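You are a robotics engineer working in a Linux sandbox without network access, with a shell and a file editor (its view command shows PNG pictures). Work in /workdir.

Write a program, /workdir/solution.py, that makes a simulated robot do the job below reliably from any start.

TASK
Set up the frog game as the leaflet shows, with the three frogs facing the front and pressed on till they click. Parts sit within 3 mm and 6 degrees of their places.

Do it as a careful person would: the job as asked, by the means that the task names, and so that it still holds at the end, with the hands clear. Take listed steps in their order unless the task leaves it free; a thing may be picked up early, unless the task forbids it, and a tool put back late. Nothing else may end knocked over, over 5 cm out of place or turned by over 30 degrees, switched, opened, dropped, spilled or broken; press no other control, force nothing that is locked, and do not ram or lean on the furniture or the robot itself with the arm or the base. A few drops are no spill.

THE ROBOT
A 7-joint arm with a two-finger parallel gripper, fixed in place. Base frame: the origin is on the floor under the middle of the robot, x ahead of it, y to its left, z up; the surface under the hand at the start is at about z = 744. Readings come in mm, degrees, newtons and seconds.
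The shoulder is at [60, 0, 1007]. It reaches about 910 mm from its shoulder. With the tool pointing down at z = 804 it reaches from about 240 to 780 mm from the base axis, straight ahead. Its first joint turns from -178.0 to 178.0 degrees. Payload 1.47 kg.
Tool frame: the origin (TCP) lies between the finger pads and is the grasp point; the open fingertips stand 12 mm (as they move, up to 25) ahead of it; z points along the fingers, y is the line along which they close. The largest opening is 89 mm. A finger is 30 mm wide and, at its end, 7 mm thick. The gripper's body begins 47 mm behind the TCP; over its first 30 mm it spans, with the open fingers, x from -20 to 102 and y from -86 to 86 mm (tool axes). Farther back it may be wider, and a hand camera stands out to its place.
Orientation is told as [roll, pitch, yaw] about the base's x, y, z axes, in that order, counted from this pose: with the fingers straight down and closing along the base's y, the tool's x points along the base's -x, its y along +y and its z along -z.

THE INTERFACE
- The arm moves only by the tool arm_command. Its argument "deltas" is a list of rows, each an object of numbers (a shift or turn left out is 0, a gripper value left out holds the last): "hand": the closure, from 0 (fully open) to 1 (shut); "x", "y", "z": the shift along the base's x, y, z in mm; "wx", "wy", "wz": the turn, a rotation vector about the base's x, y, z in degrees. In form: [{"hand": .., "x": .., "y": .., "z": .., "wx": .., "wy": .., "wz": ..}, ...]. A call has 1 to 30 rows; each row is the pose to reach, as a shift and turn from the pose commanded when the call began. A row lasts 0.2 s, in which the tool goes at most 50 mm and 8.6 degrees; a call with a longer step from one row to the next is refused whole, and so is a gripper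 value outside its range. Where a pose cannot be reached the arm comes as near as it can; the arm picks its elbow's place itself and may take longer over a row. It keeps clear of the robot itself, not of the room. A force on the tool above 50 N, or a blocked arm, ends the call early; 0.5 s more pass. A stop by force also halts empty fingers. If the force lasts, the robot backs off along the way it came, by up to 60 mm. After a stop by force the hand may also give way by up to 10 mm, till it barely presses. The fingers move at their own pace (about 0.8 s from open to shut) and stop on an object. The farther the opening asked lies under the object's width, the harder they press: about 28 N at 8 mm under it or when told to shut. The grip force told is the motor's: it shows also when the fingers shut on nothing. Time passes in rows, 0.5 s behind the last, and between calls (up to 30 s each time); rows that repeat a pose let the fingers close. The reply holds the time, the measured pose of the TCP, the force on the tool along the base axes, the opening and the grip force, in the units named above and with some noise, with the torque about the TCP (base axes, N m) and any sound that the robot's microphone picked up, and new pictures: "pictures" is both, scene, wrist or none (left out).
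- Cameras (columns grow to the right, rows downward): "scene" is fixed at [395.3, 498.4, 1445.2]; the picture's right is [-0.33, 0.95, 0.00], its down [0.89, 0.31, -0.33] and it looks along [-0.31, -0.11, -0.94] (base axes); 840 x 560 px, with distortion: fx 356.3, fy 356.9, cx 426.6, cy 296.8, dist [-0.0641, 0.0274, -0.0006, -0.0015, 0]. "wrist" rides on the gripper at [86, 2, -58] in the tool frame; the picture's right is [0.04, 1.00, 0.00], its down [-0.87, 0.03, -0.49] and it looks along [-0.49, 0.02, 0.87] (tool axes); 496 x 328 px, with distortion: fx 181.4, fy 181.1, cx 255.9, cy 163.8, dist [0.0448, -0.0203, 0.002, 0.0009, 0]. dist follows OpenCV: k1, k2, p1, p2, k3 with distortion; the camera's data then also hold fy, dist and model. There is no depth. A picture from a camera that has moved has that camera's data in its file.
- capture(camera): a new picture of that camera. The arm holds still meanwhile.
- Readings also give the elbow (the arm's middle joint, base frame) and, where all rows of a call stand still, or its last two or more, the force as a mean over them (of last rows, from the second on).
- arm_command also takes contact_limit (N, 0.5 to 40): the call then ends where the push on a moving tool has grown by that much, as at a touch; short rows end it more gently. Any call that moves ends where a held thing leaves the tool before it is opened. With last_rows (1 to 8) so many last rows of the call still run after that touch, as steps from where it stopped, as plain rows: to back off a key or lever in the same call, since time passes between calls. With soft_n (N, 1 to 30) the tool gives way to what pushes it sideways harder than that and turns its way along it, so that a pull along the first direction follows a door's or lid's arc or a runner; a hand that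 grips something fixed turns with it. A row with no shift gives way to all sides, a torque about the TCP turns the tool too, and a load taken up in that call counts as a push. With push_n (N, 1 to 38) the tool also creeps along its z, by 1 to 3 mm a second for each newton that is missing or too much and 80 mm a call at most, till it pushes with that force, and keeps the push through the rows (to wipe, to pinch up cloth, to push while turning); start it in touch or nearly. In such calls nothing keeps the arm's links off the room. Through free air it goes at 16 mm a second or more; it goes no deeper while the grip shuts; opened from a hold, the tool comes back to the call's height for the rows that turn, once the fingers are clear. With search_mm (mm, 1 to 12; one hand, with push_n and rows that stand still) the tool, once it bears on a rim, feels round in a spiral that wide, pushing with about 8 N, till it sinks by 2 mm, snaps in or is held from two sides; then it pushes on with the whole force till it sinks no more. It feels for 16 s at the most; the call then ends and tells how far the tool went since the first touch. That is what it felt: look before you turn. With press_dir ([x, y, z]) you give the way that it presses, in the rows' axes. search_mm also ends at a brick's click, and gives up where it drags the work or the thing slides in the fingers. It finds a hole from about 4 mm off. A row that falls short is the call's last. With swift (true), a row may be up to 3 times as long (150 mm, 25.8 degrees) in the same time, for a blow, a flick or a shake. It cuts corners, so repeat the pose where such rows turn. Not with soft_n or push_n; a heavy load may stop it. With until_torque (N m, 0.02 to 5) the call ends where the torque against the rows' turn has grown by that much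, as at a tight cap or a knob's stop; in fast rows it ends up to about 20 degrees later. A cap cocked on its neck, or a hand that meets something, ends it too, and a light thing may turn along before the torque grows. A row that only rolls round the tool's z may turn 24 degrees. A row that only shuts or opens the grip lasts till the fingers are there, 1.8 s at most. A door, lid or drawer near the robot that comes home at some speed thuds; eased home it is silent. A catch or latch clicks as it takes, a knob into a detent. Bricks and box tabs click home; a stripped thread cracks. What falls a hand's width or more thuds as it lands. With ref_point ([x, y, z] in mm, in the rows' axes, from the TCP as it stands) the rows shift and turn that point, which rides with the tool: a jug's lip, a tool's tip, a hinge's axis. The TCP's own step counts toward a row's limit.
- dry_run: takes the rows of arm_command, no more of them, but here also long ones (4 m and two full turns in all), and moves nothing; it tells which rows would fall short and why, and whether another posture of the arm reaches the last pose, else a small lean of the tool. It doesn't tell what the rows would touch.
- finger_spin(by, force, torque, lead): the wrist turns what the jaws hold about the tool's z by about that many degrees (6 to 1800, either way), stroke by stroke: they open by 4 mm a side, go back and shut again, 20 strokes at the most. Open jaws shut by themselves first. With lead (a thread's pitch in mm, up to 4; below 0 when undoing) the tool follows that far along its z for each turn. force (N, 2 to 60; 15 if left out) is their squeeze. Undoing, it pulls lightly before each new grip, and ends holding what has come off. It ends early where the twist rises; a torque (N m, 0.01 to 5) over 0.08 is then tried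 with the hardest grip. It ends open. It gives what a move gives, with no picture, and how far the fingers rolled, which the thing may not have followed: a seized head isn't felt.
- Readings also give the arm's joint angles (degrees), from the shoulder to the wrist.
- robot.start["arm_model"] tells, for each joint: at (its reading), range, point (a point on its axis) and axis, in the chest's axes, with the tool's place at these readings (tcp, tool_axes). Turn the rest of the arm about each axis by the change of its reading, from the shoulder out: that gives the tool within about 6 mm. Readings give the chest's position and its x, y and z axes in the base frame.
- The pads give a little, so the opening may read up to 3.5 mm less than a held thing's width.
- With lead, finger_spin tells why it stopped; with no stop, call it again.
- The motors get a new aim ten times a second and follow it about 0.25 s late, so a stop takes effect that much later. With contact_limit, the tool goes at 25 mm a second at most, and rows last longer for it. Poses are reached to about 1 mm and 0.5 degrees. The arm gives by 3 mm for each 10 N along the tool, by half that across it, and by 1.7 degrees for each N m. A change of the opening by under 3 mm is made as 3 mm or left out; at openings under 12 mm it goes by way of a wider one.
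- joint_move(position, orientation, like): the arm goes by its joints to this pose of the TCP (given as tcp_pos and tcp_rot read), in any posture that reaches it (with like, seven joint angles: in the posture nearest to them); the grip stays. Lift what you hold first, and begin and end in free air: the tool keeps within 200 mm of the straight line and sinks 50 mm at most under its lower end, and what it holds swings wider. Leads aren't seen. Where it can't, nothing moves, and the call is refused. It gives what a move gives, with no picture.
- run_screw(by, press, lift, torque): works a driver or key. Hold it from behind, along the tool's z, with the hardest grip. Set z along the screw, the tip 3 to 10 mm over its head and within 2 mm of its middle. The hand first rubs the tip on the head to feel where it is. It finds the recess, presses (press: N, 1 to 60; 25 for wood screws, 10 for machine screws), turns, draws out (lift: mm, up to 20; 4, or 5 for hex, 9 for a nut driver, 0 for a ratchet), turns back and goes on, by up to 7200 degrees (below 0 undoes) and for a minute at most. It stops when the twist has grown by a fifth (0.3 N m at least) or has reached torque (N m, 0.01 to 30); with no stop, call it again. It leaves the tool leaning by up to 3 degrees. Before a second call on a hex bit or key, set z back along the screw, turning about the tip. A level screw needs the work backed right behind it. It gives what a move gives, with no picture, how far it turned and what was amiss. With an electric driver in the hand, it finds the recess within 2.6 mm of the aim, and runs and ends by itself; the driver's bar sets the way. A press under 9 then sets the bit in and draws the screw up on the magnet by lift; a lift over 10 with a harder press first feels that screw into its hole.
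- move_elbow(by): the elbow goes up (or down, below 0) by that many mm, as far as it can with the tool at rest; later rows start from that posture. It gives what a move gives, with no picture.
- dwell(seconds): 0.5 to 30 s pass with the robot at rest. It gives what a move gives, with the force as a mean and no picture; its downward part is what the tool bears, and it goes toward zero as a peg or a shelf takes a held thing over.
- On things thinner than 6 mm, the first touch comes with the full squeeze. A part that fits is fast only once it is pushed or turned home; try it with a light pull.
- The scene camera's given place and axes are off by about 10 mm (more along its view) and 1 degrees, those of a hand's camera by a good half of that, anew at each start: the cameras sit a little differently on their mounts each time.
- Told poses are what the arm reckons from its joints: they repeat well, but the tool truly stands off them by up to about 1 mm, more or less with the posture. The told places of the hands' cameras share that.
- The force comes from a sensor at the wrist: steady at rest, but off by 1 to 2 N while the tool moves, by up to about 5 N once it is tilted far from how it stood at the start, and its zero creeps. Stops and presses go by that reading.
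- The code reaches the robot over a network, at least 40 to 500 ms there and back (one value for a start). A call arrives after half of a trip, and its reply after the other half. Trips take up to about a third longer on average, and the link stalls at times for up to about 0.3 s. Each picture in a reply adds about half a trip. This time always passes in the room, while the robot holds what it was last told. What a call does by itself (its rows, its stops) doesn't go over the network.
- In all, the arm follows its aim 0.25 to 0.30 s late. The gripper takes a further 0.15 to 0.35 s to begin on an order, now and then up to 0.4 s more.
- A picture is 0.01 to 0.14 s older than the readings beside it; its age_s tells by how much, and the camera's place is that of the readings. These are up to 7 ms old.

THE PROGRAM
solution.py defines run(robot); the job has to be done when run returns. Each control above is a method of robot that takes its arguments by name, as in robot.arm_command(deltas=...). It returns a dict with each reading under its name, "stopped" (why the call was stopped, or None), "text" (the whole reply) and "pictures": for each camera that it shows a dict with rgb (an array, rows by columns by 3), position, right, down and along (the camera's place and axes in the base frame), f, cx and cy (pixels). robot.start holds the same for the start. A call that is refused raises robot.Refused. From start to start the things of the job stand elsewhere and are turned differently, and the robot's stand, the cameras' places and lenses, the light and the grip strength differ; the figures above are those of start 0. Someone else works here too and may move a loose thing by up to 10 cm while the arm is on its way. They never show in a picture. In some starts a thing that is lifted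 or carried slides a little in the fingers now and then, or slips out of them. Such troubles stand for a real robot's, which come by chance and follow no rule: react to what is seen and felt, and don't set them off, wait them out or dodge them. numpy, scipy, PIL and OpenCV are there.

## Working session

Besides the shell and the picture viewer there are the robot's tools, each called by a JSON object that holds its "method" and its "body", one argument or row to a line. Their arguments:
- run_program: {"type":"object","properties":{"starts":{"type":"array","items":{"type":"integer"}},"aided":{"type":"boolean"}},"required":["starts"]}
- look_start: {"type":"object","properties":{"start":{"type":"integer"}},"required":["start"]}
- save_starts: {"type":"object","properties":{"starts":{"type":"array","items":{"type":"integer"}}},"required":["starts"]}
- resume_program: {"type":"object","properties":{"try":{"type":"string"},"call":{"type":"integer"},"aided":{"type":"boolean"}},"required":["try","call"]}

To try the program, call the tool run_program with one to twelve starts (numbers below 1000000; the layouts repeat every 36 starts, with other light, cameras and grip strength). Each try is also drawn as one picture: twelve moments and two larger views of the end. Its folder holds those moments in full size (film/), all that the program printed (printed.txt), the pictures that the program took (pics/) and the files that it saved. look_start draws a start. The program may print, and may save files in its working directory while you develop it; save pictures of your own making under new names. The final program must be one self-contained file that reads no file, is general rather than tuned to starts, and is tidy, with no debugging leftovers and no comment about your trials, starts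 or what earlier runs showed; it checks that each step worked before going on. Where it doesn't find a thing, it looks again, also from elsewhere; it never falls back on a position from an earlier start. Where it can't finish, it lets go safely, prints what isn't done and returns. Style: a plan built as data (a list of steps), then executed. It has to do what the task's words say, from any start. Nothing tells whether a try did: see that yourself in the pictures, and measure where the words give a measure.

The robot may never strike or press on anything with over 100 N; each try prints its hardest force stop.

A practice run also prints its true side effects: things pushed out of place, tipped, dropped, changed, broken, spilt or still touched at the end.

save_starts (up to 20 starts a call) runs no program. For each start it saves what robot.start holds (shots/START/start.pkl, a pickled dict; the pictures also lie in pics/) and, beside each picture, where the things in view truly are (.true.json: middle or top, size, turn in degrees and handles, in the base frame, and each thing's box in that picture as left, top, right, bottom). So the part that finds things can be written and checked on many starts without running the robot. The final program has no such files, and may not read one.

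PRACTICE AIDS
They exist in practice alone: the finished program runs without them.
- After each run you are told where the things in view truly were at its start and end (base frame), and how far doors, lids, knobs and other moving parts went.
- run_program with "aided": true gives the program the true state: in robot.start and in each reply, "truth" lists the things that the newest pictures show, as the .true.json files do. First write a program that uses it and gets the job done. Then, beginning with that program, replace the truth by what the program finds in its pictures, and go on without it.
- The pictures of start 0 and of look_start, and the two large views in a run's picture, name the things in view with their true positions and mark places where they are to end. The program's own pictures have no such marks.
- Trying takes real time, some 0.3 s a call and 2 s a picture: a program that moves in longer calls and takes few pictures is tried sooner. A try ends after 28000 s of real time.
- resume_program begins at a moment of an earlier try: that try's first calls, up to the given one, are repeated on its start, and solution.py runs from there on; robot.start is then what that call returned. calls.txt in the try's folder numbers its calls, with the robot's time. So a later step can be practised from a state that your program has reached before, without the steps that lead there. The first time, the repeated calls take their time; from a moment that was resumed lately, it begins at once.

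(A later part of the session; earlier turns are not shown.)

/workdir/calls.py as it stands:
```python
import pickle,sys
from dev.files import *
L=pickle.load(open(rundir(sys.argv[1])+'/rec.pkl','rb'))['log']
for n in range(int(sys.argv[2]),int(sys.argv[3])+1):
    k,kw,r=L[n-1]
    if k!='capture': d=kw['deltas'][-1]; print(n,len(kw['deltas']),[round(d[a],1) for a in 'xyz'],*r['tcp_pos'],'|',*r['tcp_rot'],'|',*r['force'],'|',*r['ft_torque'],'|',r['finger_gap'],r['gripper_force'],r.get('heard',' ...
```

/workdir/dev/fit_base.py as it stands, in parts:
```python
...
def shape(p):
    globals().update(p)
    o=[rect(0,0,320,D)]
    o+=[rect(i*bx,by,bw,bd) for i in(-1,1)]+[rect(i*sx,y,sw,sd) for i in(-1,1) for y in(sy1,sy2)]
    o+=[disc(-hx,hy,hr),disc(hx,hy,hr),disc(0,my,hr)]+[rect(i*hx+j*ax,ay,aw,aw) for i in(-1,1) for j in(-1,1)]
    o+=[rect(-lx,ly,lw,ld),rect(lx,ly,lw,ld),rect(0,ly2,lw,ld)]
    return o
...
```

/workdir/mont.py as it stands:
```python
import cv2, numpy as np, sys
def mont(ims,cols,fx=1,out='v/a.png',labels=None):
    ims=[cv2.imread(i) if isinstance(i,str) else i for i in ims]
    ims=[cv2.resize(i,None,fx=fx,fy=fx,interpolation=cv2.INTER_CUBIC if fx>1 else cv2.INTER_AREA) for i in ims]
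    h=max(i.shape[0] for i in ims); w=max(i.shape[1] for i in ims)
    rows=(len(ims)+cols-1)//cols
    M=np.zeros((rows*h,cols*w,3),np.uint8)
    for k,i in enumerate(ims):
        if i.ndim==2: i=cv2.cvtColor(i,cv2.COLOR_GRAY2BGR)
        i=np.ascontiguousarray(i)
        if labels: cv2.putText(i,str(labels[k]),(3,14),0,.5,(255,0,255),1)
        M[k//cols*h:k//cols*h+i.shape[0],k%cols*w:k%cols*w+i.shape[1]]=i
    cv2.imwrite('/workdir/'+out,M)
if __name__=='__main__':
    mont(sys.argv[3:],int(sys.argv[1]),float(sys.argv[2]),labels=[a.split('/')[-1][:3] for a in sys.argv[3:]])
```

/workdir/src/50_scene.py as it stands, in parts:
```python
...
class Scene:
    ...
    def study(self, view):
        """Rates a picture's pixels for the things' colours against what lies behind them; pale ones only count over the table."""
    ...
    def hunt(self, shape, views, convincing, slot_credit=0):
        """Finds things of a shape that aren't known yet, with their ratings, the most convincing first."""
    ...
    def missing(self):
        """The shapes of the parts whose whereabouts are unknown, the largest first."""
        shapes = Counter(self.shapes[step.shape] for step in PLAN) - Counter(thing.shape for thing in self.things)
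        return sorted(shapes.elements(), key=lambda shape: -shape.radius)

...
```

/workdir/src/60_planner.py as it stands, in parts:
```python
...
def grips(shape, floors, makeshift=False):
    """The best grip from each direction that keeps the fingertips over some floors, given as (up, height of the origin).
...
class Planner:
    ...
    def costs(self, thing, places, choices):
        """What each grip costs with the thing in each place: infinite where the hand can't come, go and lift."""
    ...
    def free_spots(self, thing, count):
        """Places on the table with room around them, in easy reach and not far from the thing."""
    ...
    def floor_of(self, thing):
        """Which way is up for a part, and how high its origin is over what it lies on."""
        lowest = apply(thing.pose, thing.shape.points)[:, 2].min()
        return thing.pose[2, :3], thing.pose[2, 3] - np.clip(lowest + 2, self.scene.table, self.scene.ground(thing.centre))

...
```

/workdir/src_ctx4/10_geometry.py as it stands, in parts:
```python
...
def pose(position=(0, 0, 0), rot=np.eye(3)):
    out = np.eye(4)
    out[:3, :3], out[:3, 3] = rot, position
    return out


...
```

```bash
cd /workdir && cat > dev/t_rocker.py <<'E'
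from dev.lib import *
import pickle
for a in sys.argv[1:]:
    r,n=a.split(':'); R=Rec(r); e=R.of('stock',int(n))[0]; sc,V=R.at(e); T=[t for v in V for t in v.truth if 'centre' in t]
    sc.things=[t for t in sc.things if not t.shape.faces or err(t,T)=='?' or float(err(t,T).split()[0][1:])<8]
    for v in V: sc.study(v)
    S=[s for s in sc.missing() if s.name=='arch'][0]; t=sc.hunt(S,V,.4)[0][0]; sc.things.append(t); P=R.P
    up,h=P.floor_of(t); G=grips(S,[(up,h)],True); print(a,up.round(2),round(h),len(G))
    C=P.costs(t,[t.pose],G)[0]; print(np.isfinite(C).sum(), len(list(P.free_spots(t,2))))
    for g,c in zip(G,C):
        if np.isfinite(c): print('  ok',round(c,1),g.width,g.pose[:3,3].round(),(t.pose@g.pose)[:3,2].round(1))
    why(P,t,G[::6])
E
python3 -m dev.t_rocker 019/112:85 019/123:172 2>&1 | cut -c1-150 | head -70
```

```text
019/112:85 [ 0.  0. -1.] 46 272
0 2
   1 r448 [ 8.  0. 18.] [-0.6  0.6 -0.5] arch holder b16 -27 gold frog b8 -14 arch b11 -23 green frog b11 -7
   1 r448 [ 9.  0. 19.] [-0.6  0.6 -0.5] arch holder b12 -4 gold frog b4 -15 arch b12 -28 green frog b11 -9
   1 r448 [22.  0. 19.] [-0.6  0.6 -0.5] arch holder b16 -27 gold frog b8 -11 arch b11 -31 green frog b11 -15
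   1 r448 [13.  0. 18.] [-0.5  0.5 -0.7] gold frog b3 -13 arch b12 -18
   1 r448 [19.  0. 18.] [-0.5  0.5 -0.7] arch holder b15 -47 gold frog b8 -12 arch b15 -34
   1 r448 [10.  0. 16.] [-0.4  0.3 -0.9] gold frog b2 -9
   1 r448 [19.  0. 16.] [-0.4  0.3 -0.9] arch holder b15 -15 gold frog b7 -7 arch b15 -34
   1 r449 [-11.   0.  16.] [-0.2  0.2 -1. ] base b1 0 gold frog b2 -6
   1 r448 [ 5.  0. 16.] [-0.2  0.2 -1. ] gold frog b7 -9 arch b15 -29
   1 r448 [16.  0. 16.] [-0.2  0.2 -1. ] gold frog b2 -8
   1 r448 [ 0.  0. 17.] [-0. -0. -1.] gold frog b7 -9
   1 r448 [14.  0. 19.] [-0. -0. -1.] base b15 -0 gold frog b2 -8
   1 r448 [11.  0. 16.] [ 0.2 -0.2 -1. ] gold frog b7 -9
   1 r449 [-6.  0. 15.] [ 0.2 -0.2 -1. ] base b15 -29 gold frog b2 -9
   1 r449 [-16.   0.  16.] [ 0.2 -0.2 -1. ] base b8 -10 gold frog b6 -1
   1 r448 [-1.  0. 11.] [ 0.4 -0.3 -0.9] base b15 -57 gold frog b2 -9
   1 r449 [-19.   0.  16.] [ 0.4 -0.3 -0.9] base b8 -22 gold frog b6 -1
   1 r449 [-7.  0. 13.] [ 0.5 -0.5 -0.7] base b15 -56 gold frog b2 -7
   1 r449 [-19.   0.  18.] [ 0.5 -0.5 -0.7] base b8 -29 gold frog b6 -1
   1 r450 [-21.   0.  20.] [ 0.6 -0.6 -0.5] base b16 -67 gold frog b1 -1
   1 r449 [-8.  0. 18.] [ 0.6 -0.6 -0.5] base b12 -51 gold frog b7 -6
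   1 r450 [-22.   0.  19.] [ 0.6 -0.6 -0.5] base b16 -68 gold frog b1 -1
   1 r461 [  0. -12.   2.] [-0.6 -0.6 -0.5] base b7 -25 gold frog b15 -8
   1 r455 [ 0. -7.  5.] [-0.6 -0.6 -0.5] base b3 -26 gold frog b8 -5
   1 r457 [ 0. -9.  1.] [-0.5 -0.5 -0.7] base b7 -24 gold frog b15 -6
   1 r450 [ 0. -2. -0.] [-0.5 -0.5 -0.7] base b2 -24
   1 r458 [  0. -10.   8.] [-0.5 -0.5 -0.7] base b7 -24 gold frog b15 -5
   1 r459 [  0. -11.   7.] [-0.3 -0.4 -0.9] base b2 -24 gold frog b6 -1
   1 r453 [ 0. -5.  1.] [-0.3 -0.4 -0.9] base b7 -23 gold frog b15 -1
   1 r452 [ 0. -4.  3.] [-0.3 -0.4 -0.9] base b2 -23
   1 r443 [ 0.  6. -0.] [-0.2 -0.2 -1. ] base b7 -22
   1 r451 [ 0. -2.  1.] [-0.2 -0.2 -1. ] base b2 -23
   1 r458 [  0. -10.   1.] [-0. -0. -1.] base b7 -23 gold frog b1 2
   1 r448 [0. 0. 0.] [-0. -0. -1.] base b2 -22
   1 r438 [ 0. 10.  1.] [-0. -0. -1.] base b7 -21
   0 r454 [ 0. -6. -0.] [ 0.2  0.2 -1. ] base b2 -23
   0 r446 [0. 2. 1.] [ 0.2  0.2 -1. ] base b7 -22
   0 r446 [0. 2. 2.] [ 0.2  0.2 -1. ] base b2 -22
   0 r437 [ 0. 11.  7.] [ 0.3  0.4 -0.9] base b7 -21
   0 r443 [0. 5. 1.] [ 0.3  0.4 -0.9] base b2 -22
   0 r440 [0. 9. 1.] [ 0.5  0.5 -0.7] base b7 -21
   0 r438 [ 0. 10.  8.] [ 0.5  0.5 -0.7] base b2 -21
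   0 r447 [ 0.  2. -0.] [ 0.5  0.5 -0.7] base b7 -22
   0 r439 [0. 9. 9.] [ 0.6  0.6 -0.5] base b3 -29
   0 r441 [0. 7. 5.] [ 0.6  0.6 -0.5] base b8 -26
   0 r443 [0. 5. 2.] [ 0.6  0.6 -0.5] base b3 -22
019/123:172 [ 0. -0. -1.] 46 272
0 2
   0 r411 [ 8.  0. 18.] [ 0.9  0.  -0.5] base b4 -18
   0 r410 [ 9.  0. 19.] [ 0.9  0.  -0.5] base b9 -18 paddle wheel b3 0
   0 r397 [22.  0. 19.] [ 0.9  0.  -0.5] base b4 -18 paddle wheel b6 -5
   0 r406 [13.  0. 18.] [ 0.7  0.  -0.7] base b9 -18
   0 r400 [19.  0. 18.] [ 0.7  0.  -0.7] base b4 -18 paddle wheel b6 -1
   0 r409 [10.  0. 16.] [ 0.5  0.  -0.9] base b9 -15
   0 r401 [19.  0. 16.] [ 0.5  0.  -0.9] base b4 -15
   0 r430 [-11.   0.  16.] [ 0.3  0.  -1. ] base b9 -9 gold frog b1 0
   0 r414 [ 5.  0. 16.] [ 0.3  0.  -1. ] base b4 -9
   0 r403 [16.  0. 16.] [ 0.3  0.  -1. ] base b9 -9
   1 r419 [ 0.  0. 17.] [-0. -0. -1.] base b4 -4
   1 r405 [14.  0. 19.] [-0. -0. -1.] base b9 -6
   1 r408 [11.  0. 16.] [-0.3 -0.  -1. ] base b4 -9
   1 r425 [-6.  0. 16.] [-0.3 -0.  -1. ] base b9 -8
   1 r435 [-16.   0.  16.] [-0.3 -0.  -1. ] base b4 -9 gold frog b6 -3
   1 r420 [-1.  0. 11.] [-0.5 -0.  -0.9] base b9 -10 gold frog b15 -13
   1 r437 [-19.   0.  16.] [-0.5 -0.  -0.9] base b4 -15 gold frog b7 -9
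   1 r426 [-7.  0. 13.] [-0.7 -0.  -0.7] base b9 -18 gold frog b15 -13
   1 r438 [-19.   0.  18.] [-0.7 -0.  -0.7] base b4 -18 gold frog b7 -15
   1 r440 [-21.   0.  20.] [-0.9 -0.  -0.5] base b9 -18 leaflet b14 -1 gold frog b3 -21
```

```bash
cd /workdir; (timeout 3000 python3 -m dev.t_stock 018 > v/stock018.txt 2>&1 &) ; grep -n "^DROP\|^MAXT\|ATTEMPTS" solution.py; nproc
```

```text
1606:ATTEMPTS = 4
1611:    for _ in range(ATTEMPTS):
1643:MAXT=7; MAXCALLS=750; TR=[]
1722:DROP=[]
1723:DROP=['arch','arch','back board','side board','side board','green frog','gold frog','paddle wheel','gold ring','silver ring']; MAXT=30; MAXCALLS=1400; ATTEMPTS=3
1726:DROP=Counter(DROP)
2
```

{"method": "run_program", "body": {
  "starts": [125,127,128,131,132,133,134,136],
  "aided": true
}}

```text
start 125: the program ran to its end; ended at 2098 s after 878 calls; force stops 0; side effects: none; picture: runs/020_start125/film.png
truly, at the start (base frame, mm): yellow back board middle [184.0, 648.0, 809.0], turned -121.0 degrees; blue side board middle [136.0, 679.0, 789.0], turned 59.0 degrees; blue side board middle [87.0, 709.0, 789.0], turned 59.0 degrees; red paddle wheel middle [383.0, 590.0, 753.0], turned 38.0 degrees; white arch middle [459.0, 84.0, 776.0], turned -50.0 degrees; white arch middle [495.0, 114.0, 776.0], turned 130.0 degrees; gold throwing ring middle [626.0, 146.0, 744.0], turned 141.0 degrees; gold throwing ring middle [374.0, 106.0, 744.0], turned -72.0 degrees; silver throwing ring middle [512.0, 247.0, 744.0], turned 134.0 degrees; silver throwing ring middle [399.0, 153.0, 744.0], turned -142.0 degrees; large gold frog middle [576.0, 326.0, 770.0], turned -41.0 degrees; small green frog middle [564.0, 159.0, 756.0], turned -18.0 degrees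; small green frog middle [733.0, 214.0, 756.0], turned -101.0 degrees; frog game base middle [323.0, 400.0, 791.0], turned -10.0 degrees
truly, at the end (base frame, mm): yellow back board middle [340.0, 499.0, 858.0], turned 171.0 degrees; blue side board middle [468.0, 387.0, 838.0], turned 80.0 degrees; blue side board middle [182.0, 435.0, 838.0], turned 80.0 degrees; red paddle wheel middle [605.0, -94.0, 753.0], turned 39.0 degrees; white arch middle [392.0, 363.0, 825.0], turned -10.0 degrees; white arch middle [495.0, 115.0, 776.0], turned 130.0 degrees; gold throwing ring middle [198.0, 327.0, 813.0], turned -128.0 degrees; gold throwing ring middle [198.0, 327.0, 823.0], turned -47.0 degrees; silver throwing ring middle [417.0, 289.0, 813.0], turned 7.0 degrees; silver throwing ring middle [418.0, 290.0, 823.0], turned -38.0 degrees; large gold frog middle [331.0, 445.0, 839.0], turned -9.0 degrees; small green frog middle [411.0, 436.0, 832.0], turned -10.0 degrees; small green frog middle [251.0, 463.0, 832.0], turned -10.0 degrees; frog game base middle [323.0, 400.0, 791.0], turned -10.0 degrees; arch holder middle [477.0, 100.0, 749.0], turned -50.0 degrees
green frog on the left: forced
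green frog on the right: it slipped out of the fingers
gold frog in the middle: forced
gold frog in the middle: it slipped out of the fingers
paddle wheel in its cradle: forced
paddle wheel in its cradle: the fingers don't go over the paddle wheel
paddle wheel in its cradle: the fingers don't go over the paddle wheel
arch on the left: the hand was held up (stopped in row 1: the force on the tool changed by as much as was asked)
arch on the left: the hand was held up (stopped in row 1: the force on the tool changed by as much as was asked)
arch on the left: the hand was held up (stopped in row 1: the force on the tool changed by as much as was asked)
arch on the right: it slipped out of the fingers
arch on the right: forced
lower gold ring on the left post: forced
lower silver ring on the right post: forced
back board: forced
side board on the left: forced
side board on the left: forced
Not done: paddle wheel in its cradle, arch on the left

start 127: the program ran to its end; ended at 2327 s after 860 calls; force stops 0; side effects: rana back was dropped, not set down; rana frog big was dropped, not set down; rana frog left was dropped, not set down; picture: runs/020_start127/film.png
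truly, at the start (base frame, mm): yellow back board middle [103.0, 663.0, 797.0], turned -115.0 degrees; blue side board middle [54.0, 687.0, 778.0], turned 65.0 degrees; blue side board middle [5.0, 710.0, 778.0], turned 65.0 degrees; red paddle wheel middle [372.0, 251.0, 744.0], turned 65.0 degrees; white arch middle [466.0, 316.0, 765.0], turned 153.0 degrees; white arch middle [486.0, 356.0, 765.0], turned 153.0 degrees; gold throwing ring middle [631.0, 324.0, 735.0], turned -142.0 degrees; gold throwing ring middle [711.0, 377.0, 735.0], turned -159.0 degrees; silver throwing ring middle [464.0, 245.0, 735.0], turned -20.0 degrees; silver throwing ring middle [264.0, 344.0, 735.0], turned 99.0 degrees; large gold frog middle [552.0, 449.0, 760.0], turned 2.0 degrees; small green frog middle [628.0, 411.0, 753.0], turned -44.0 degrees; small green frog middle [595.0, 202.0, 747.0], turned 113.0 degrees; arch holder middle [476.0, 336.0, 740.0], turned -27.0 degrees
truly, at the end (base frame, mm): yellow back board middle [321.0, 596.0, 844.0], turned -31.0 degrees; blue side board middle [131.0, 661.0, 750.0], turned 64.0 degrees; blue side board middle [108.0, 610.0, 758.0], turned 59.0 degrees; red paddle wheel middle [253.0, 484.0, 807.0], turned -102.0 degrees; white arch middle [234.0, 844.0, 759.0], turned -126.0 degrees; white arch middle [185.0, 505.0, 800.0], turned -28.0 degrees; gold throwing ring middle [136.0, 493.0, 810.0], turned -51.0 degrees; silver throwing ring middle [316.0, 385.0, 801.0], turned 76.0 degrees; silver throwing ring middle [316.0, 384.0, 810.0], turned -107.0 degrees; large gold frog middle [294.0, 551.0, 826.0], turned -31.0 degrees; small green frog middle [438.0, 587.0, 745.0], turned 29.0 degrees; small green frog middle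 [362.0, 515.0, 819.0], turned -30.0 degrees; frog game base middle [271.0, 514.0, 780.0], turned -31.0 degrees; arch holder middle [481.0, 333.0, 740.0], turned -26.0 degrees
green frog on the left: forced
green frog on the left: the green frog has moved
green frog on the left: the fingers can't get at the green frog
gold frog in the middle: forced
paddle wheel in its cradle: forced
paddle wheel in its cradle: the fingers can't get at the paddle wheel
paddle wheel in its cradle: the fingers did not get hold of the paddle wheel
arch on the left: forced
arch on the left: forced
arch on the left: the fingers can't get at the arch
arch on the right: the fingers did not get hold of the paddle wheel
arch on the right: the fingers can't get at the arch
arch on the right: the fingers did not get hold of the paddle wheel
lower gold ring on the left post: forced
lower silver ring on the right post: forced
back board: forced
side board on the left: forced
side board on the left: forced
side board on the left: the fingers can't get at the side board
side board on the right: the fingers can't get at the side board
side board on the right: the fingers did not get hold of the side board
side board on the right: the fingers can't get at the side board
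Not done: green frog on the left, paddle wheel in its cradle, arch on the left, arch on the right, side board on the left, side board on the right

start 128: the program ran to its end; ended at 2258 s after 871 calls; force stops 0; side effects: rana arch1 on the floor; picture: runs/020_start128/film.png
truly, at the start (base frame, mm): yellow back board middle [80.0, 611.0, 799.0], turned -169.0 degrees; blue side board middle [71.0, 665.0, 780.0], turned 11.0 degrees; blue side board middle [60.0, 719.0, 780.0], turned 11.0 degrees; red paddle wheel middle [554.0, 445.0, 746.0], turned -29.0 degrees; white arch middle [517.0, 178.0, 767.0], turned -20.0 degrees; white arch middle [532.0, 221.0, 767.0], turned 161.0 degrees; gold throwing ring middle [251.0, 282.0, 737.0], turned 141.0 degrees; gold throwing ring middle [433.0, 304.0, 737.0], turned -38.0 degrees; silver throwing ring middle [361.0, 211.0, 737.0], turned -120.0 degrees; silver throwing ring middle [719.0, 172.0, 737.0], turned 76.0 degrees; large gold frog middle [526.0, 383.0, 754.0], turned -55.0 degrees; small green frog middle [639.0, 393.0, 755.0], turned -31.0 degrees; small green frog middle [651.0, 225.0, 749.0], turned -7.0 degrees; frog game base middle [300.0, 459.0, 782.0], turned -41.0 degrees; slotted board holder middle [69.0, 665.0, 742.0], turned -79.0 degrees
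truly, at the end (base frame, mm): yellow back board middle [183.0, 617.0, 790.0], turned -99.0 degrees; blue side board middle [150.0, 610.0, 792.0], turned 46.0 degrees; blue side board middle [411.0, 376.0, 827.0], turned 49.0 degrees; red paddle wheel middle [275.0, 430.0, 823.0], turned 139.0 degrees; white arch middle [319.0, 709.0, 755.0], turned -43.0 degrees; gold throwing ring middle [161.0, 462.0, 813.0], turned -8.0 degrees; silver throwing ring middle [321.0, 322.0, 813.0], turned -26.0 degrees; silver throwing ring middle [320.0, 322.0, 803.0], turned 97.0 degrees; large gold frog middle [329.0, 492.0, 828.0], turned -41.0 degrees; small green frog middle [493.0, 466.0, 755.0], turned -155.0 degrees; small green frog middle [763.0, 196.0, 743.0], turned -135.0 degrees; frog game base middle [300.0, 459.0, 782.0], turned -41.0 degrees
green frog on the left: forced
green frog on the left: it slipped out of the fingers
green frog on the left: forced
green frog on the right: forced
green frog on the right: forced
green frog on the right: the fingers can't get at the green frog
paddle wheel in its cradle: the fingers can't get at the paddle wheel
paddle wheel in its cradle: the fingers can't get at the paddle wheel
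paddle wheel in its cradle: the fingers can't get at the paddle wheel
arch on the left: forced
arch on the left: forced
arch on the left: the fingers can't get at the arch
arch on the right: the arch is not where it was
arch on the right: the fingers can't get at the arch
arch on the right: the arch is not where it was
lower gold ring on the left post: forced
back board: forced
back board: no back board is to be seen
back board: it slipped out of the fingers
side board on the left: the hand was held up (stopped in row 3: the force on the tool changed by as much as was asked)
side board on the left: the hand was held up (stopped in row 2: the force on the tool changed by as much as was asked)
side board on the left: forced
side board on the right: there is no clear way
side board on the right: there is no clear way
Not done: green frog on the left, green frog on the right, paddle wheel in its cradle, arch on the left, arch on the right, back board, side board on the left

start 131: the program ran to its end; ended at 2254 s after 924 calls; force stops 0; side effects: none; picture: runs/020_start131/film.png
truly, at the start (base frame, mm): yellow back board middle [107.0, 700.0, 815.0], turned -137.0 degrees; blue side board middle [70.0, 742.0, 796.0], turned 43.0 degrees; blue side board middle [31.0, 783.0, 796.0], turned 43.0 degrees; red paddle wheel middle [536.0, 180.0, 760.0], turned 107.0 degrees; white arch middle [381.0, 252.0, 783.0], turned 122.0 degrees; white arch middle [420.0, 277.0, 783.0], turned 122.0 degrees; gold throwing ring middle [605.0, 360.0, 752.0], turned 56.0 degrees; gold throwing ring middle [233.0, 360.0, 752.0], turned -30.0 degrees; silver throwing ring middle [353.0, 182.0, 752.0], turned -108.0 degrees; silver throwing ring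 middle [380.0, 144.0, 752.0], turned -27.0 degrees; large gold frog middle [465.0, 347.0, 777.0], turned -48.0 degrees; small green frog middle [503.0, 296.0, 763.0], turned 128.0 degrees; small green frog middle [649.0, 296.0, 763.0], turned 159.0 degrees; arch holder middle [401.0, 264.0, 756.0], turned -58.0 degrees; frog game base middle [269.0, 546.0, 798.0], turned -35.0 degrees
truly, at the end (base frame, mm): yellow back board middle [424.0, 270.0, 770.0], turned 9.0 degrees; blue side board middle [391.0, 474.0, 844.0], turned 55.0 degrees; blue side board middle [159.0, 636.0, 844.0], turned 55.0 degrees; red paddle wheel middle [246.0, 515.0, 840.0], turned -35.0 degrees; white arch middle [362.0, 553.0, 828.0], turned 18.0 degrees; white arch middle [315.0, 484.0, 831.0], turned 145.0 degrees; gold throwing ring middle [127.0, 534.0, 819.0], turned 114.0 degrees; gold throwing ring middle [127.0, 534.0, 829.0], turned -142.0 degrees; silver throwing ring middle [306.0, 409.0, 819.0], turned -135.0 degrees; large gold frog middle [294.0, 582.0, 845.0], turned -35.0 degrees; small green frog middle [232.0, 632.0, 838.0], turned -34.0 degrees; small green frog middle [362.0, 540.0, 838.0], turned -35.0 degrees; frog game base middle [269.0, 546.0, 798.0], turned -35.0 degrees; arch holder middle [401.0, 263.0, 756.0], turned -59.0 degrees
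green frog on the left: forced
gold frog in the middle: forced
paddle wheel in its cradle: forced
paddle wheel in its cradle: the fingers don't go over the paddle wheel
paddle wheel in its cradle: the fingers don't go over the paddle wheel
arch on the left: forced
arch on the left: forced
arch on the left: the fingers can't get at the arch
lower gold ring on the left post: forced
lower silver ring on the right post: forced
lower silver ring on the right post: it slipped out of the fingers
lower silver ring on the right post: it slipped out of the fingers
back board: forced
back board: there is no clear way
back board: the back board is not where it was
side board on the left: forced
side board on the left: forced
Not done: paddle wheel in its cradle, arch on the left, lower silver ring on the right post, back board

start 132: the program ran to its end; ended at 1991 s after 778 calls; force stops 1, the hardest at 60 N; side effects: none; picture: runs/020_start132/film.png
truly, at the start (base frame, mm): yellow back board middle [572.0, 436.0, 820.0], turned 169.0 degrees; blue side board middle [584.0, 493.0, 800.0], turned -11.0 degrees; blue side board middle [595.0, 549.0, 800.0], turned -11.0 degrees; red paddle wheel middle [391.0, 179.0, 764.0], turned -56.0 degrees; white arch middle [506.0, -214.0, 787.0], turned 131.0 degrees; white arch middle [542.0, -182.0, 787.0], turned 131.0 degrees; gold throwing ring middle [389.0, 309.0, 755.0], turned 50.0 degrees; gold throwing ring middle [687.0, -251.0, 755.0], turned 73.0 degrees; silver throwing ring middle [502.0, -58.0, 755.0], turned -164.0 degrees; silver throwing ring middle [444.0, -71.0, 755.0], turned -3.0 degrees; large gold frog middle [647.0, -28.0, 781.0], turned -92.0 degrees; small green frog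 middle [578.0, -78.0, 767.0], turned 63.0 degrees; small green frog middle [715.0, -182.0, 767.0], turned 151.0 degrees; frog game base middle [559.0, 212.0, 803.0], turned -96.0 degrees
truly, at the end (base frame, mm): yellow back board middle [620.0, 383.0, 822.0], turned -156.0 degrees; blue side board middle [608.0, 455.0, 796.0], turned 9.0 degrees; blue side board middle [615.0, 393.0, 827.0], turned -2.0 degrees; red paddle wheel middle [538.0, -434.0, 764.0], turned -5.0 degrees; white arch middle [506.0, -214.0, 787.0], turned 131.0 degrees; white arch middle [543.0, -183.0, 787.0], turned 131.0 degrees; gold throwing ring middle [477.0, 333.0, 835.0], turned -54.0 degrees; gold throwing ring middle [478.0, 333.0, 825.0], turned 112.0 degrees; silver throwing ring middle [454.0, 110.0, 835.0], turned -75.0 degrees; silver throwing ring middle [454.0, 110.0, 825.0], turned 9.0 degrees; large gold frog middle [605.0, 207.0, 851.0], turned -97.0 degrees; small green frog middle [600.0, 125.0, 844.0], turned -95.0 degrees; small green frog middle [618.0, 287.0, 844.0], turned -96.0 degrees; frog game base middle [559.0, 211.0, 803.0], turned -96.0 degrees
green frog on the left: the green frog has moved
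green frog on the left: forced
gold frog in the middle: forced
paddle wheel in its cradle: forced
paddle wheel in its cradle: the fingers don't go over the paddle wheel
paddle wheel in its cradle: the fingers don't go over the paddle wheel
arch on the left: the hand was held up (stopped in row 1: the force on the tool changed by as much as was asked)
arch on the left: the hand was held up (stopped in row 1: the force on the tool changed by as much as was asked)
arch on the left: the hand was held up (stopped in row 1: the force on the tool changed by as much as was asked)
arch on the right: the hand was held up (stopped in row 1: the force on the tool changed by as much as was asked)
arch on the right: the hand was held up (stopped in row 1: the force on the tool changed by as much as was asked)
arch on the right: the hand was held up (stopped in row 1: the force on the tool changed by as much as was asked)
lower gold ring on the left post: it slipped out of the fingers
lower silver ring on the right post: forced
back board: forced
back board: the hand was held up (stopped in row 11: the force on the tool passed its limit at 60 N (the readings are from after the stop))
back board: the back board is not where it was
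side board on the left: forced
side board on the left: forced
side board on the left: the fingers can't get at the side board
side board on the right: the fingers can't get at the side board
side board on the right: the fingers can't get at the side board
side board on the right: the fingers can't get at the side board
Not done: paddle wheel in its cradle, arch on the left, arch on the right, back board, side board on the left, side board on the right

start 133: the program ran to its end; ended at 2897 s after 1065 calls; force stops 0; side effects: none; picture: runs/020_start133/film.png
truly, at the start (base frame, mm): yellow back board middle [114.0, 540.0, 807.0], turned -130.0 degrees; blue side board middle [74.0, 576.0, 788.0], turned 50.0 degrees; blue side board middle [32.0, 611.0, 788.0], turned 50.0 degrees; red paddle wheel middle [491.0, 467.0, 754.0], turned -180.0 degrees; white arch middle [498.0, 141.0, 775.0], turned 169.0 degrees; white arch middle [506.0, 185.0, 775.0], turned 169.0 degrees; gold throwing ring middle [581.0, 235.0, 745.0], turned -135.0 degrees; gold throwing ring middle [368.0, 73.0, 745.0], turned 139.0 degrees; silver throwing ring middle [400.0, 114.0, 745.0], turned -149.0 degrees; silver throwing ring middle [483.0, -38.0, 745.0], turned 175.0 degrees; large gold frog middle [498.0, 297.0, 770.0], turned -35.0 degrees; small green frog middle [616.0, 308.0, 757.0], turned -159.0 degrees; small green frog middle [666.0, 69.0, 757.0], turned -107.0 degrees; frog game base middle [298.0, 381.0, 790.0], turned -80.0 degrees; leaflet middle [551.0, 632.0, 881.0], turned -42.0 degrees; arch holder middle [502.0, 163.0, 750.0], turned -11.0 degrees
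truly, at the end (base frame, mm): yellow back board middle [393.0, 397.0, 854.0], turned -80.0 degrees; blue side board middle [333.0, 247.0, 835.0], turned 10.0 degrees; blue side board middle [286.0, 519.0, 835.0], turned 10.0 degrees; red paddle wheel middle [297.0, 380.0, 823.0], turned -132.0 degrees; white arch middle [263.0, 447.0, 822.0], turned 100.0 degrees; white arch middle [566.0, 431.0, 770.0], turned -146.0 degrees; gold throwing ring middle [194.0, 470.0, 811.0], turned -102.0 degrees; gold throwing ring middle [193.0, 470.0, 821.0], turned -163.0 degrees; silver throwing ring middle [228.0, 262.0, 811.0], turned -154.0 degrees; silver throwing ring middle [232.0, 267.0, 836.0], turned -178.0 degrees; large gold frog middle [341.0, 388.0, 836.0], turned -80.0 degrees; small green frog middle [333.0, 465.0, 829.0], turned -81.0 degrees; small green frog middle [358.0, 313.0, 829.0], turned -80.0 degrees; frog game base middle [298.0, 381.0, 790.0], turned -80.0 degrees; slotted board holder middle [72.0, 575.0, 750.0], turned -40.0 degrees
green frog on the left: it slipped out of the fingers
green frog on the left: forced
gold frog in the middle: forced
paddle wheel in its cradle: forced
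paddle wheel in its cradle: the fingers can't get at the paddle wheel
paddle wheel in its cradle: the fingers can't get at the paddle wheel
arch on the left: forced
arch on the left: forced
arch on the right: no arch is to be seen
arch on the right: no arch is to be seen
arch on the right: the fingers can't get at the arch
lower gold ring on the left post: forced
lower silver ring on the right post: forced
lower silver ring on the right post: the silver ring has shifted in the fingers
upper silver ring on the right post: the silver ring is not where it was
upper silver ring on the right post: the fingers can't get at the silver ring
upper silver ring on the right post: the hand was held up (stopped in row 12: the arm was blocked (arm near the robot's body))
back board: forced
side board on the left: forced
side board on the left: forced
Not done: paddle wheel in its cradle, arch on the right, upper silver ring on the right post

start 134: the program ran to its end; ended at 2630 s after 1060 calls; force stops 0; side effects: rana arch1 on the floor; rana ring0 on the floor; picture: runs/020_start134/film.png
truly, at the start (base frame, mm): yellow back board middle [167.0, 570.0, 801.0], turned -146.0 degrees; blue side board middle [138.0, 617.0, 782.0], turned 34.0 degrees; blue side board middle [107.0, 664.0, 782.0], turned 34.0 degrees; red paddle wheel middle [625.0, 362.0, 747.0], turned 99.0 degrees; white arch middle [520.0, 187.0, 769.0], turned 113.0 degrees; white arch middle [563.0, 205.0, 769.0], turned 113.0 degrees; gold throwing ring middle [437.0, 258.0, 738.0], turned -47.0 degrees; gold throwing ring middle [426.0, 134.0, 738.0], turned 56.0 degrees; silver throwing ring middle [473.0, 62.0, 738.0], turned -113.0 degrees; silver throwing ring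 middle [277.0, 234.0, 738.0], turned 174.0 degrees; large gold frog middle [557.0, 418.0, 763.0], turned -22.0 degrees; small green frog middle [508.0, 308.0, 756.0], turned -97.0 degrees; small green frog middle [649.0, 22.0, 750.0], turned -2.0 degrees; arch holder middle [541.0, 196.0, 743.0], turned -67.0 degrees
truly, at the end (base frame, mm): yellow back board middle [404.0, 491.0, 849.0], turned -50.0 degrees; blue side board middle [248.0, 543.0, 829.0], turned 40.0 degrees; blue side board middle [427.0, 329.0, 829.0], turned 40.0 degrees; red paddle wheel middle [299.0, 404.0, 825.0], turned -50.0 degrees; white arch middle [265.0, 468.0, 816.0], turned -50.0 degrees; gold throwing ring middle [192.0, 454.0, 805.0], turned 142.0 degrees; silver throwing ring middle [329.0, 290.0, 805.0], turned -77.0 degrees; silver throwing ring middle [328.0, 289.0, 815.0], turned 33.0 degrees; large gold frog middle [363.0, 457.0, 830.0], turned -49.0 degrees; small green frog middle [316.0, 520.0, 823.0], turned -50.0 degrees; small green frog middle [416.0, 400.0, 823.0], turned -50.0 degrees; frog game base middle [329.0, 429.0, 784.0], turned -50.0 degrees; slotted board holder middle [136.0, 616.0, 743.0], turned -57.0 degrees
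green frog on the left: forced
green frog on the right: the green frog has moved
gold frog in the middle: forced
paddle wheel in its cradle: forced
paddle wheel in its cradle: the fingers can't get at the paddle wheel
paddle wheel in its cradle: the fingers can't get at the paddle wheel
arch on the left: forced
arch on the left: forced
arch on the right: no arch is to be seen
arch on the right: the arch is not where it was
arch on the right: no arch is to be seen
lower gold ring on the left post: it slipped out of the fingers
lower silver ring on the right post: forced
upper gold ring on the left post: the fingers can't get at the gold ring
upper gold ring on the left post: the fingers can't get at the gold ring
upper gold ring on the left post: the fingers can't get at the gold ring
back board: forced
side board on the left: forced
side board on the left: forced
Not done: paddle wheel in its cradle, arch on the right, upper gold ring on the left post

start 136: the program ran to its end; ended at 2953 s after 1020 calls; force stops 0; side effects: rana arch0 on the floor; rana arch1 on the floor; picture: runs/020_start136/film.png
truly, at the start (base frame, mm): yellow back board middle [442.0, 552.0, 800.0], turned 157.0 degrees; blue side board middle [488.0, 656.0, 781.0], turned -23.0 degrees; red paddle wheel middle [511.0, 75.0, 745.0], turned 99.0 degrees; white arch middle [439.0, -80.0, 767.0], turned 109.0 degrees; white arch middle [484.0, -64.0, 767.0], turned 109.0 degrees; gold throwing ring middle [721.0, -66.0, 736.0], turned 88.0 degrees; gold throwing ring middle [373.0, 67.0, 736.0], turned 179.0 degrees; silver throwing ring middle [308.0, 292.0, 736.0], turned 58.0 degrees; silver throwing ring middle [584.0, -182.0, 736.0], turned 72.0 degrees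; large gold frog middle [576.0, 94.0, 754.0], turned 76.0 degrees; small green frog middle [661.0, -6.0, 755.0], turned -127.0 degrees; small green frog middle [585.0, -32.0, 755.0], turned -36.0 degrees; arch holder middle [461.0, -72.0, 741.0], turned -71.0 degrees
truly, at the end (base frame, mm): yellow back board middle [563.0, 305.0, 850.0], turned -85.0 degrees; blue side board middle [462.0, 440.0, 830.0], turned 5.0 degrees; blue side board middle [488.0, 656.0, 781.0], turned -23.0 degrees; red paddle wheel middle [424.0, 294.0, 825.0], turned -85.0 degrees; gold throwing ring middle [660.0, 347.0, 746.0], turned 163.0 degrees; gold throwing ring middle [361.0, 397.0, 805.0], turned -56.0 degrees; silver throwing ring middle [380.0, 177.0, 815.0], turned -83.0 degrees; silver throwing ring middle [379.0, 177.0, 805.0], turned -135.0 degrees; large gold frog middle [508.0, 300.0, 831.0], turned -85.0 degrees; small green frog middle [506.0, 381.0, 824.0], turned -86.0 degrees; small green frog middle [520.0, 220.0, 824.0], turned -85.0 degrees; frog game base middle [463.0, 296.0, 783.0], turned -85.0 degrees; arch holder middle [461.0, -72.0, 741.0], turned -71.0 degrees
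green frog on the left: forced
gold frog in the middle: forced
paddle wheel in its cradle: forced
paddle wheel in its cradle: the fingers don't go over the paddle wheel
paddle wheel in its cradle: the fingers don't go over the paddle wheel
arch on the left: forced
arch on the left: forced
arch on the left: the fingers did not get hold of the arch
arch on the right: no arch is to be seen
arch on the right: the arch is not where it was
arch on the right: no arch is to be seen
lower gold ring on the left post: forced
lower silver ring on the right post: forced
upper gold ring on the left post: the fingers can't get at the gold ring
upper gold ring on the left post: the fingers can't get at the gold ring
upper gold ring on the left post: the fingers can't get at the gold ring
back board: forced
back board: the hand was held up (out of reach)
side board on the left: forced
side board on the left: forced
side board on the right: the fingers can't get at the side board
side board on the right: the fingers can't get at the side board
side board on the right: the fingers can't get at the side board
Not done: paddle wheel in its cradle, arch on the left, arch on the right, upper gold ring on the left post, side board on the right
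```

```bash
cd /workdir; tail -5 v/stock018.txt | cut -c1-200; grep -n -i "wheel" runs/020_start125/dev.txt | cut -c1-220 | head -20; grep -n -i "arch" runs/020_start132/dev.txt | cut -c1-220 | head -24
```

```text
119 [] [] 38
120 [] [] 47
129 [] [] 53
135 [] [] 29
142 [] [] 36
9:[35]   huntS paddle wheel [382. 591. 753.] yaw36 up 0.65 <err [-0.6  0.6] top-0.5 y-1.7 t0/0>
133:[362] == paddle wheel in its cradle
134:[366]   refit/follow_up paddle wheel [-0.6  0.2  0.  -0.   0.   0.4] 0.81 <err [-1.2  0.4] top-0.5 y-1.4 t0/0>
136:[369]   refit/pick paddle wheel [-0.4 -0.4  0.   0.  -0.   0.2] 0.82 <err [-1.3 -0.2] top-0.5 y-1.1 t0/0>
138:[375] FORCED DROP paddle wheel 13 25
146:[405]   hunt paddle wheel [381. 487. 822.] yaw48 up 0.79 <err [0.1 0.8] top-0.1 y0.5 t0/180>
148:[405] == paddle wheel in its cradle
150:[409]   refit/follow_up paddle wheel [-0.7  0.4  0.1 -0.  -0.  -0.1] 0.64 <err [-0.6  0.6] top-0.1 y0.5 t0/180>
152:[412]   refit/pick paddle wheel [-0.7  0.   0.  -0.   0.  -0. ] 0.55 <err [-1.1  0. ] top-0.1 y0.4 t0/180>
159:[426]   refit/follow_up paddle wheel [  0.9  -0.3   0.  -10.7   0.    0. ] 0.63 <err [-0.8  0.4] top-0.9 y0.4 t11/168>
162:[429] TROUBLE the fingers don't go over the paddle wheel
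163:[430] == paddle wheel in its cradle
166:[433] TROUBLE the fingers don't go over the paddle wheel
350:[872]   refit/review paddle wheel [-0.3  1.1 -0.  41.1 -0.  -0.1] 0.27 <err [-289.1  456. ] top85.3 y-48.7 t41/0>
352:[876]   refit/follow_up paddle wheel [-0.6 -1.   0.  12.7 -0.  -0. ] 0.28 <err [-289.7  454. ] top83.4 y-48.6 t13/0>
353:[876]   hunt paddle wheel [290. 511. 822.] yaw145 up 0.00 
358:[878] wheel tilt [0]
6:[33]   huntS arch [ 542. -182.  794.] yaw131 up 0.79 <err [ 0.5 -0.4] top0.3 y-0.1 t0/0>
7:[33]   huntS arch [ 506. -214.  794.] yaw-49 up 0.78 <err [0.3 0.3] top0.3 y-0.3 t0/0>
15:[33] STOCK 16 views; missing [] leaflet [819. 257. 785.] yaw-80 up[ 0.  -0.6  0.8] board holder [583. 493. 760.] yaw169 up arch holder [ 524. -198.  760.] yaw131 up
51:[112] STOCK 13 views; missing [] leaflet [819. 257. 785.] yaw-80 up[ 0.  -0.6  0.8] board holder [583. 493. 760.] yaw169 up arch holder [ 524. -198.  760.] yaw131 up
107:[260] STOCK 13 views; missing [] leaflet [819. 257. 785.] yaw-80 up[ 0.  -0.6  0.8] board holder [583. 493. 760.] yaw169 up arch holder [ 524. -198.  760.] yaw131 up
120:[321] STOCK 13 views; missing [] leaflet [819. 257. 785.] yaw-80 up[ 0.  -0.6  0.8] board holder [583. 493. 760.] yaw169 up arch holder [ 524. -198.  760.] yaw131 up
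140:[349] == arch on the left
141:[354]   refit/follow_up arch [-0.4  0.2 -0.1 -0.   0.   0.1] 0.73 <err [ 0.5 -0.8] top0.2 y0.0 t0/0>
143:[356]   refit/pick arch [-0.5 -0.1 -0.   0.   0.  -0.4] 0.40 <err [ 0.9 -1.1] top0.2 y-0.4 t0/0>
147:[358] == arch on the left
148:[362]   refit/follow_up arch [ 0.1 -0.2  0.  -0.  -0.  -0.1] 0.58 <err [-0.4 -0.6] top0.2 y-0.0 t0/0>
150:[364]   refit/pick arch [ 0.1  0.1 -0.  -0.  -0.  -0.3] 0.37 <err [-0.5 -0.6] top0.2 y-0.3 t0/0>
154:[366] == arch on the left
155:[370]   refit/follow_up arch [-0.1 -0.1 -0.  -0.   0.  -0.1] 0.58 <err [-0.3 -0.6] top0.2 y-0.2 t0/0>
157:[372]   refit/pick arch [-0.3  0.5 -0.  -0.  -0.   0.1] 0.36 <err [-0.5 -1.1] top0.1 y-0.1 t0/0>
161:[374] == arch on the right
162:[378]   refit/follow_up arch [-0.1  0.1 -0.  -0.  -0.  -0. ] 0.60 <err [-0.3 -0.8] top0.1 y-0.2 t0/0>
164:[380]   refit/pick arch [ 0.   0.2 -0.  -0.  -0.   0. ] 0.37 <err [-0.4 -0.9] top0.1 y-0.2 t0/0>
168:[382] == arch on the right
169:[386]   refit/follow_up arch [-0.1 -0.5 -0.  -0.  -0.   0. ] 0.55 <err [0.1 0.5] top0.1 y-0.2 t0/0>
171:[388]   refit/pick arch [-0.1  0.5 -0.  -0.  -0.  -0.1] 0.36 <err [-0.2  0. ] top0.1 y-0.3 t0/0>
175:[390] == arch on the right
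176:[394]   refit/follow_up arch [ 0.   0.1  0.  -0.  -0.   0.1] 0.58 <err [0.1 0.4] top0.1 y-0.1 t0/0>
178:[396]   refit/pick arch [ 0.3  0.8  0.  -0.  -0.  -0. ] 0.39 <err [-0.6  0.1] top0.1 y-0.2 t0/0>
```

```bash
cd /workdir && sed -n 141,146p runs/020_start132/dev.txt | cut -c1-220; python3 calls.py 020/132 355 358; sed -n 153,172p runs/020_start125/dev.txt | cut -c1-200; python3 calls.py 020/125 425 442; cat pm.py | head -20
```

```text
[354]   refit/follow_up arch [-0.4  0.2 -0.1 -0.   0.   0.1] 0.73 <err [ 0.5 -0.8] top0.2 y0.0 t0/0>
[354]   pick cost 1.6 lean 0>0 axis y final True width 8.0 gap 22.0
[356]   refit/pick arch [-0.5 -0.1 -0.   0.   0.  -0.4] 0.40 <err [ 0.9 -1.1] top0.2 y-0.4 t0/0>
[357]     4 row 1: touch    F [0.4, -0.1, 0.1]
[357]   held gap 36.0
[357] TROUBLE the hand was held up (stopped in row 1: the force on the tool changed by as much as was asked)
355 22 [43.2, 34.8, -13.7] 542.4 -182.8 865.6 | 0.0 0.1 130.9 | 0.5 -0.1 -0.1 | 0.02 0.07 0.01 | 36.0 27.4 
357 2 [0.0, 0.0, -45.0] 542.9 -183.0 858.7 | 0.0 0.1 130.9 | 0.4 -0.1 0.1 | 0.02 0.05 0.0 | 36.0 27.1 
358 2 [-0.0, 0.1, 40.0] 541.9 -182.7 898.8 | 0.0 0.1 130.9 | 0.6 0.1 0.1 | -0.01 0.08 0.0 | 36.0 27.2 
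[416]   held gap 27.9
[419]   fit/check_hold 1 [ 0.9  0.   0.3  0.  -0.2 -0. ] 0.72 <err [ 0.2 -0.6] top-0.6 y0.5 t0/180> 
[419]   fit/track_base 1 [ 0.3 -0.   0.   0.   0.  -0.1] 0.99  <err [-0.1 -0. ] top-35.8 y0.3 t0/0>
[421]     3.5 row 10: touch    F [0.7, 0.2, 0.8]
[421]   let go: off [-0.1 -0.5 -1.  -0.2  0.1  0.1] F [0.7 0.2 0.8]
[426]   fit/track_base 2 [-0.   0.1 -0.  -0.   0.  -0. ] 0.99  <err [-0.4  0.2] top-35.8 y0.4 t0/0>
[426]   refit/follow_up paddle wheel [  0.9  -0.3   0.  -10.7   0.    0. ] 0.63 <err [-0.8  0.4] top-0.9 y0.4 t11/168>
[426]   LEVEL [168]
[429]     4 row 1: touch    F [-0.2, -0.3, 0.1]
[429] TROUBLE the fingers don't go over the paddle wheel
[430] == paddle wheel in its cradle
[430]   LEVEL [168]
[433]     4 row 1: touch    F [0.2, 0.1, 1.2]
[433] TROUBLE the fingers don't go over the paddle wheel
[434] == arch on the left
[438]   refit/follow_up arch [ 0.2 -0.8  0.   0.  -0.   0. ] 0.67 <err [-0.8  0.2] top0.6 y-0.4 t0/0>
[438]   pick cost 1.6 lean 0>0 axis y final True width 7.9 gap 21.9
[440]   refit/pick arch [-0.3 -0.  -0.   0.  -0.  -0. ] 0.52 <err [-1.   0.4] top0.6 y-0.5 t0/0>
[441]     4 row 1: touch    F [0.5, 0.7, 1.5]
[441]   held gap 35.7
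425 17 [0.6, 5.8, 19.7] 316.4 367.0 928.5 | -0.1 -15.2 -95.3 | 0.1 0.8 0.5 | -0.12 0.01 -0.04 | 34.4 0.1 
427 18 [0.3, -0.7, 1.1] 316.8 366.0 930.1 | 4.4 0.1 170.5 | 0.4 0.8 0.4 | -0.13 0.07 -0.03 | 34.4 0.0 
428 3 [0.0, 0.0, -40.0] 317.4 366.0 890.0 | 4.4 0.1 170.6 | 0.3 0.8 0.4 | -0.13 0.05 -0.02 | 34.4 0.1 
429 2 [-0.6, -3.3, -44.9] 316.6 363.2 856.7 | 4.6 0.1 170.5 | -0.2 -0.3 0.1 | -0.12 0.06 -0.02 | 35.7 17.4 
430 2 [0.5, 3.2, 39.9] 317.0 367.0 897.6 | 4.3 -0.3 170.5 | 0.4 0.8 0.5 | -0.13 0.05 -0.02 | 35.7 27.5 
431 7 [-0.1, -0.1, 32.9] 317.0 367.1 930.5 | 4.3 -0.3 170.5 | 0.3 1.1 -0.4 | -0.18 0.04 -0.02 | 35.7 27.5 
432 3 [0.0, 0.0, -40.0] 317.1 367.1 890.3 | 4.0 0.1 170.5 | 0.9 0.8 0.1 | -0.13 0.14 -0.02 | 35.7 27.1 
433 2 [-0.6, -3.3, -44.9] 315.9 364.8 864.0 | 4.0 0.1 170.5 | 0.2 0.1 1.2 | -0.2 0.06 -0.05 | 35.7 27.2 
434 2 [0.4, 2.8, 39.9] 316.9 367.6 904.3 | 4.0 0.1 170.5 | 0.3 0.7 -0.4 | -0.13 0.04 -0.01 | 35.7 27.5 
435 15 [105.2, -241.4, -36.4] 421.9 126.7 867.9 | -0.3 24.6 131.7 | -0.7 0.5 0.2 | -0.05 -0.06 -0.03 | 35.7 27.3 
437 17 [33.6, -52.8, 15.9] 455.8 72.8 883.3 | 0.0 -15.3 71.6 | 1.1 1.0 0.3 | -0.16 0.16 0.03 | 35.7 26.6 
439 15 [3.1, 10.7, -29.4] 459.0 84.6 854.1 | 0.1 -0.4 129.2 | 0.8 0.8 -0.1 | -0.14 0.12 -0.01 | 35.7 27.8 
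441 2 [0.0, 0.0, -45.0] 459.4 84.6 845.4 | 0.1 -0.4 129.1 | 0.5 0.7 1.5 | -0.12 0.08 -0.01 | 35.7 27.3 
442 2 [0.2, -0.2, 40.0] 458.9 84.7 885.4 | 0.1 -0.4 129.2 | 0.6 0.6 0.3 | -0.09 0.09 -0.01 | 35.7 27.4 
import sys
from mont import mont
from dev.files import *
F=files(rundir(sys.argv[1])); N=[max(c for c in F if c<=int(a)) for a in sys.argv[2:]]
mont([F[n] for n in N],min(3,len(N)),1,labels=N)
```

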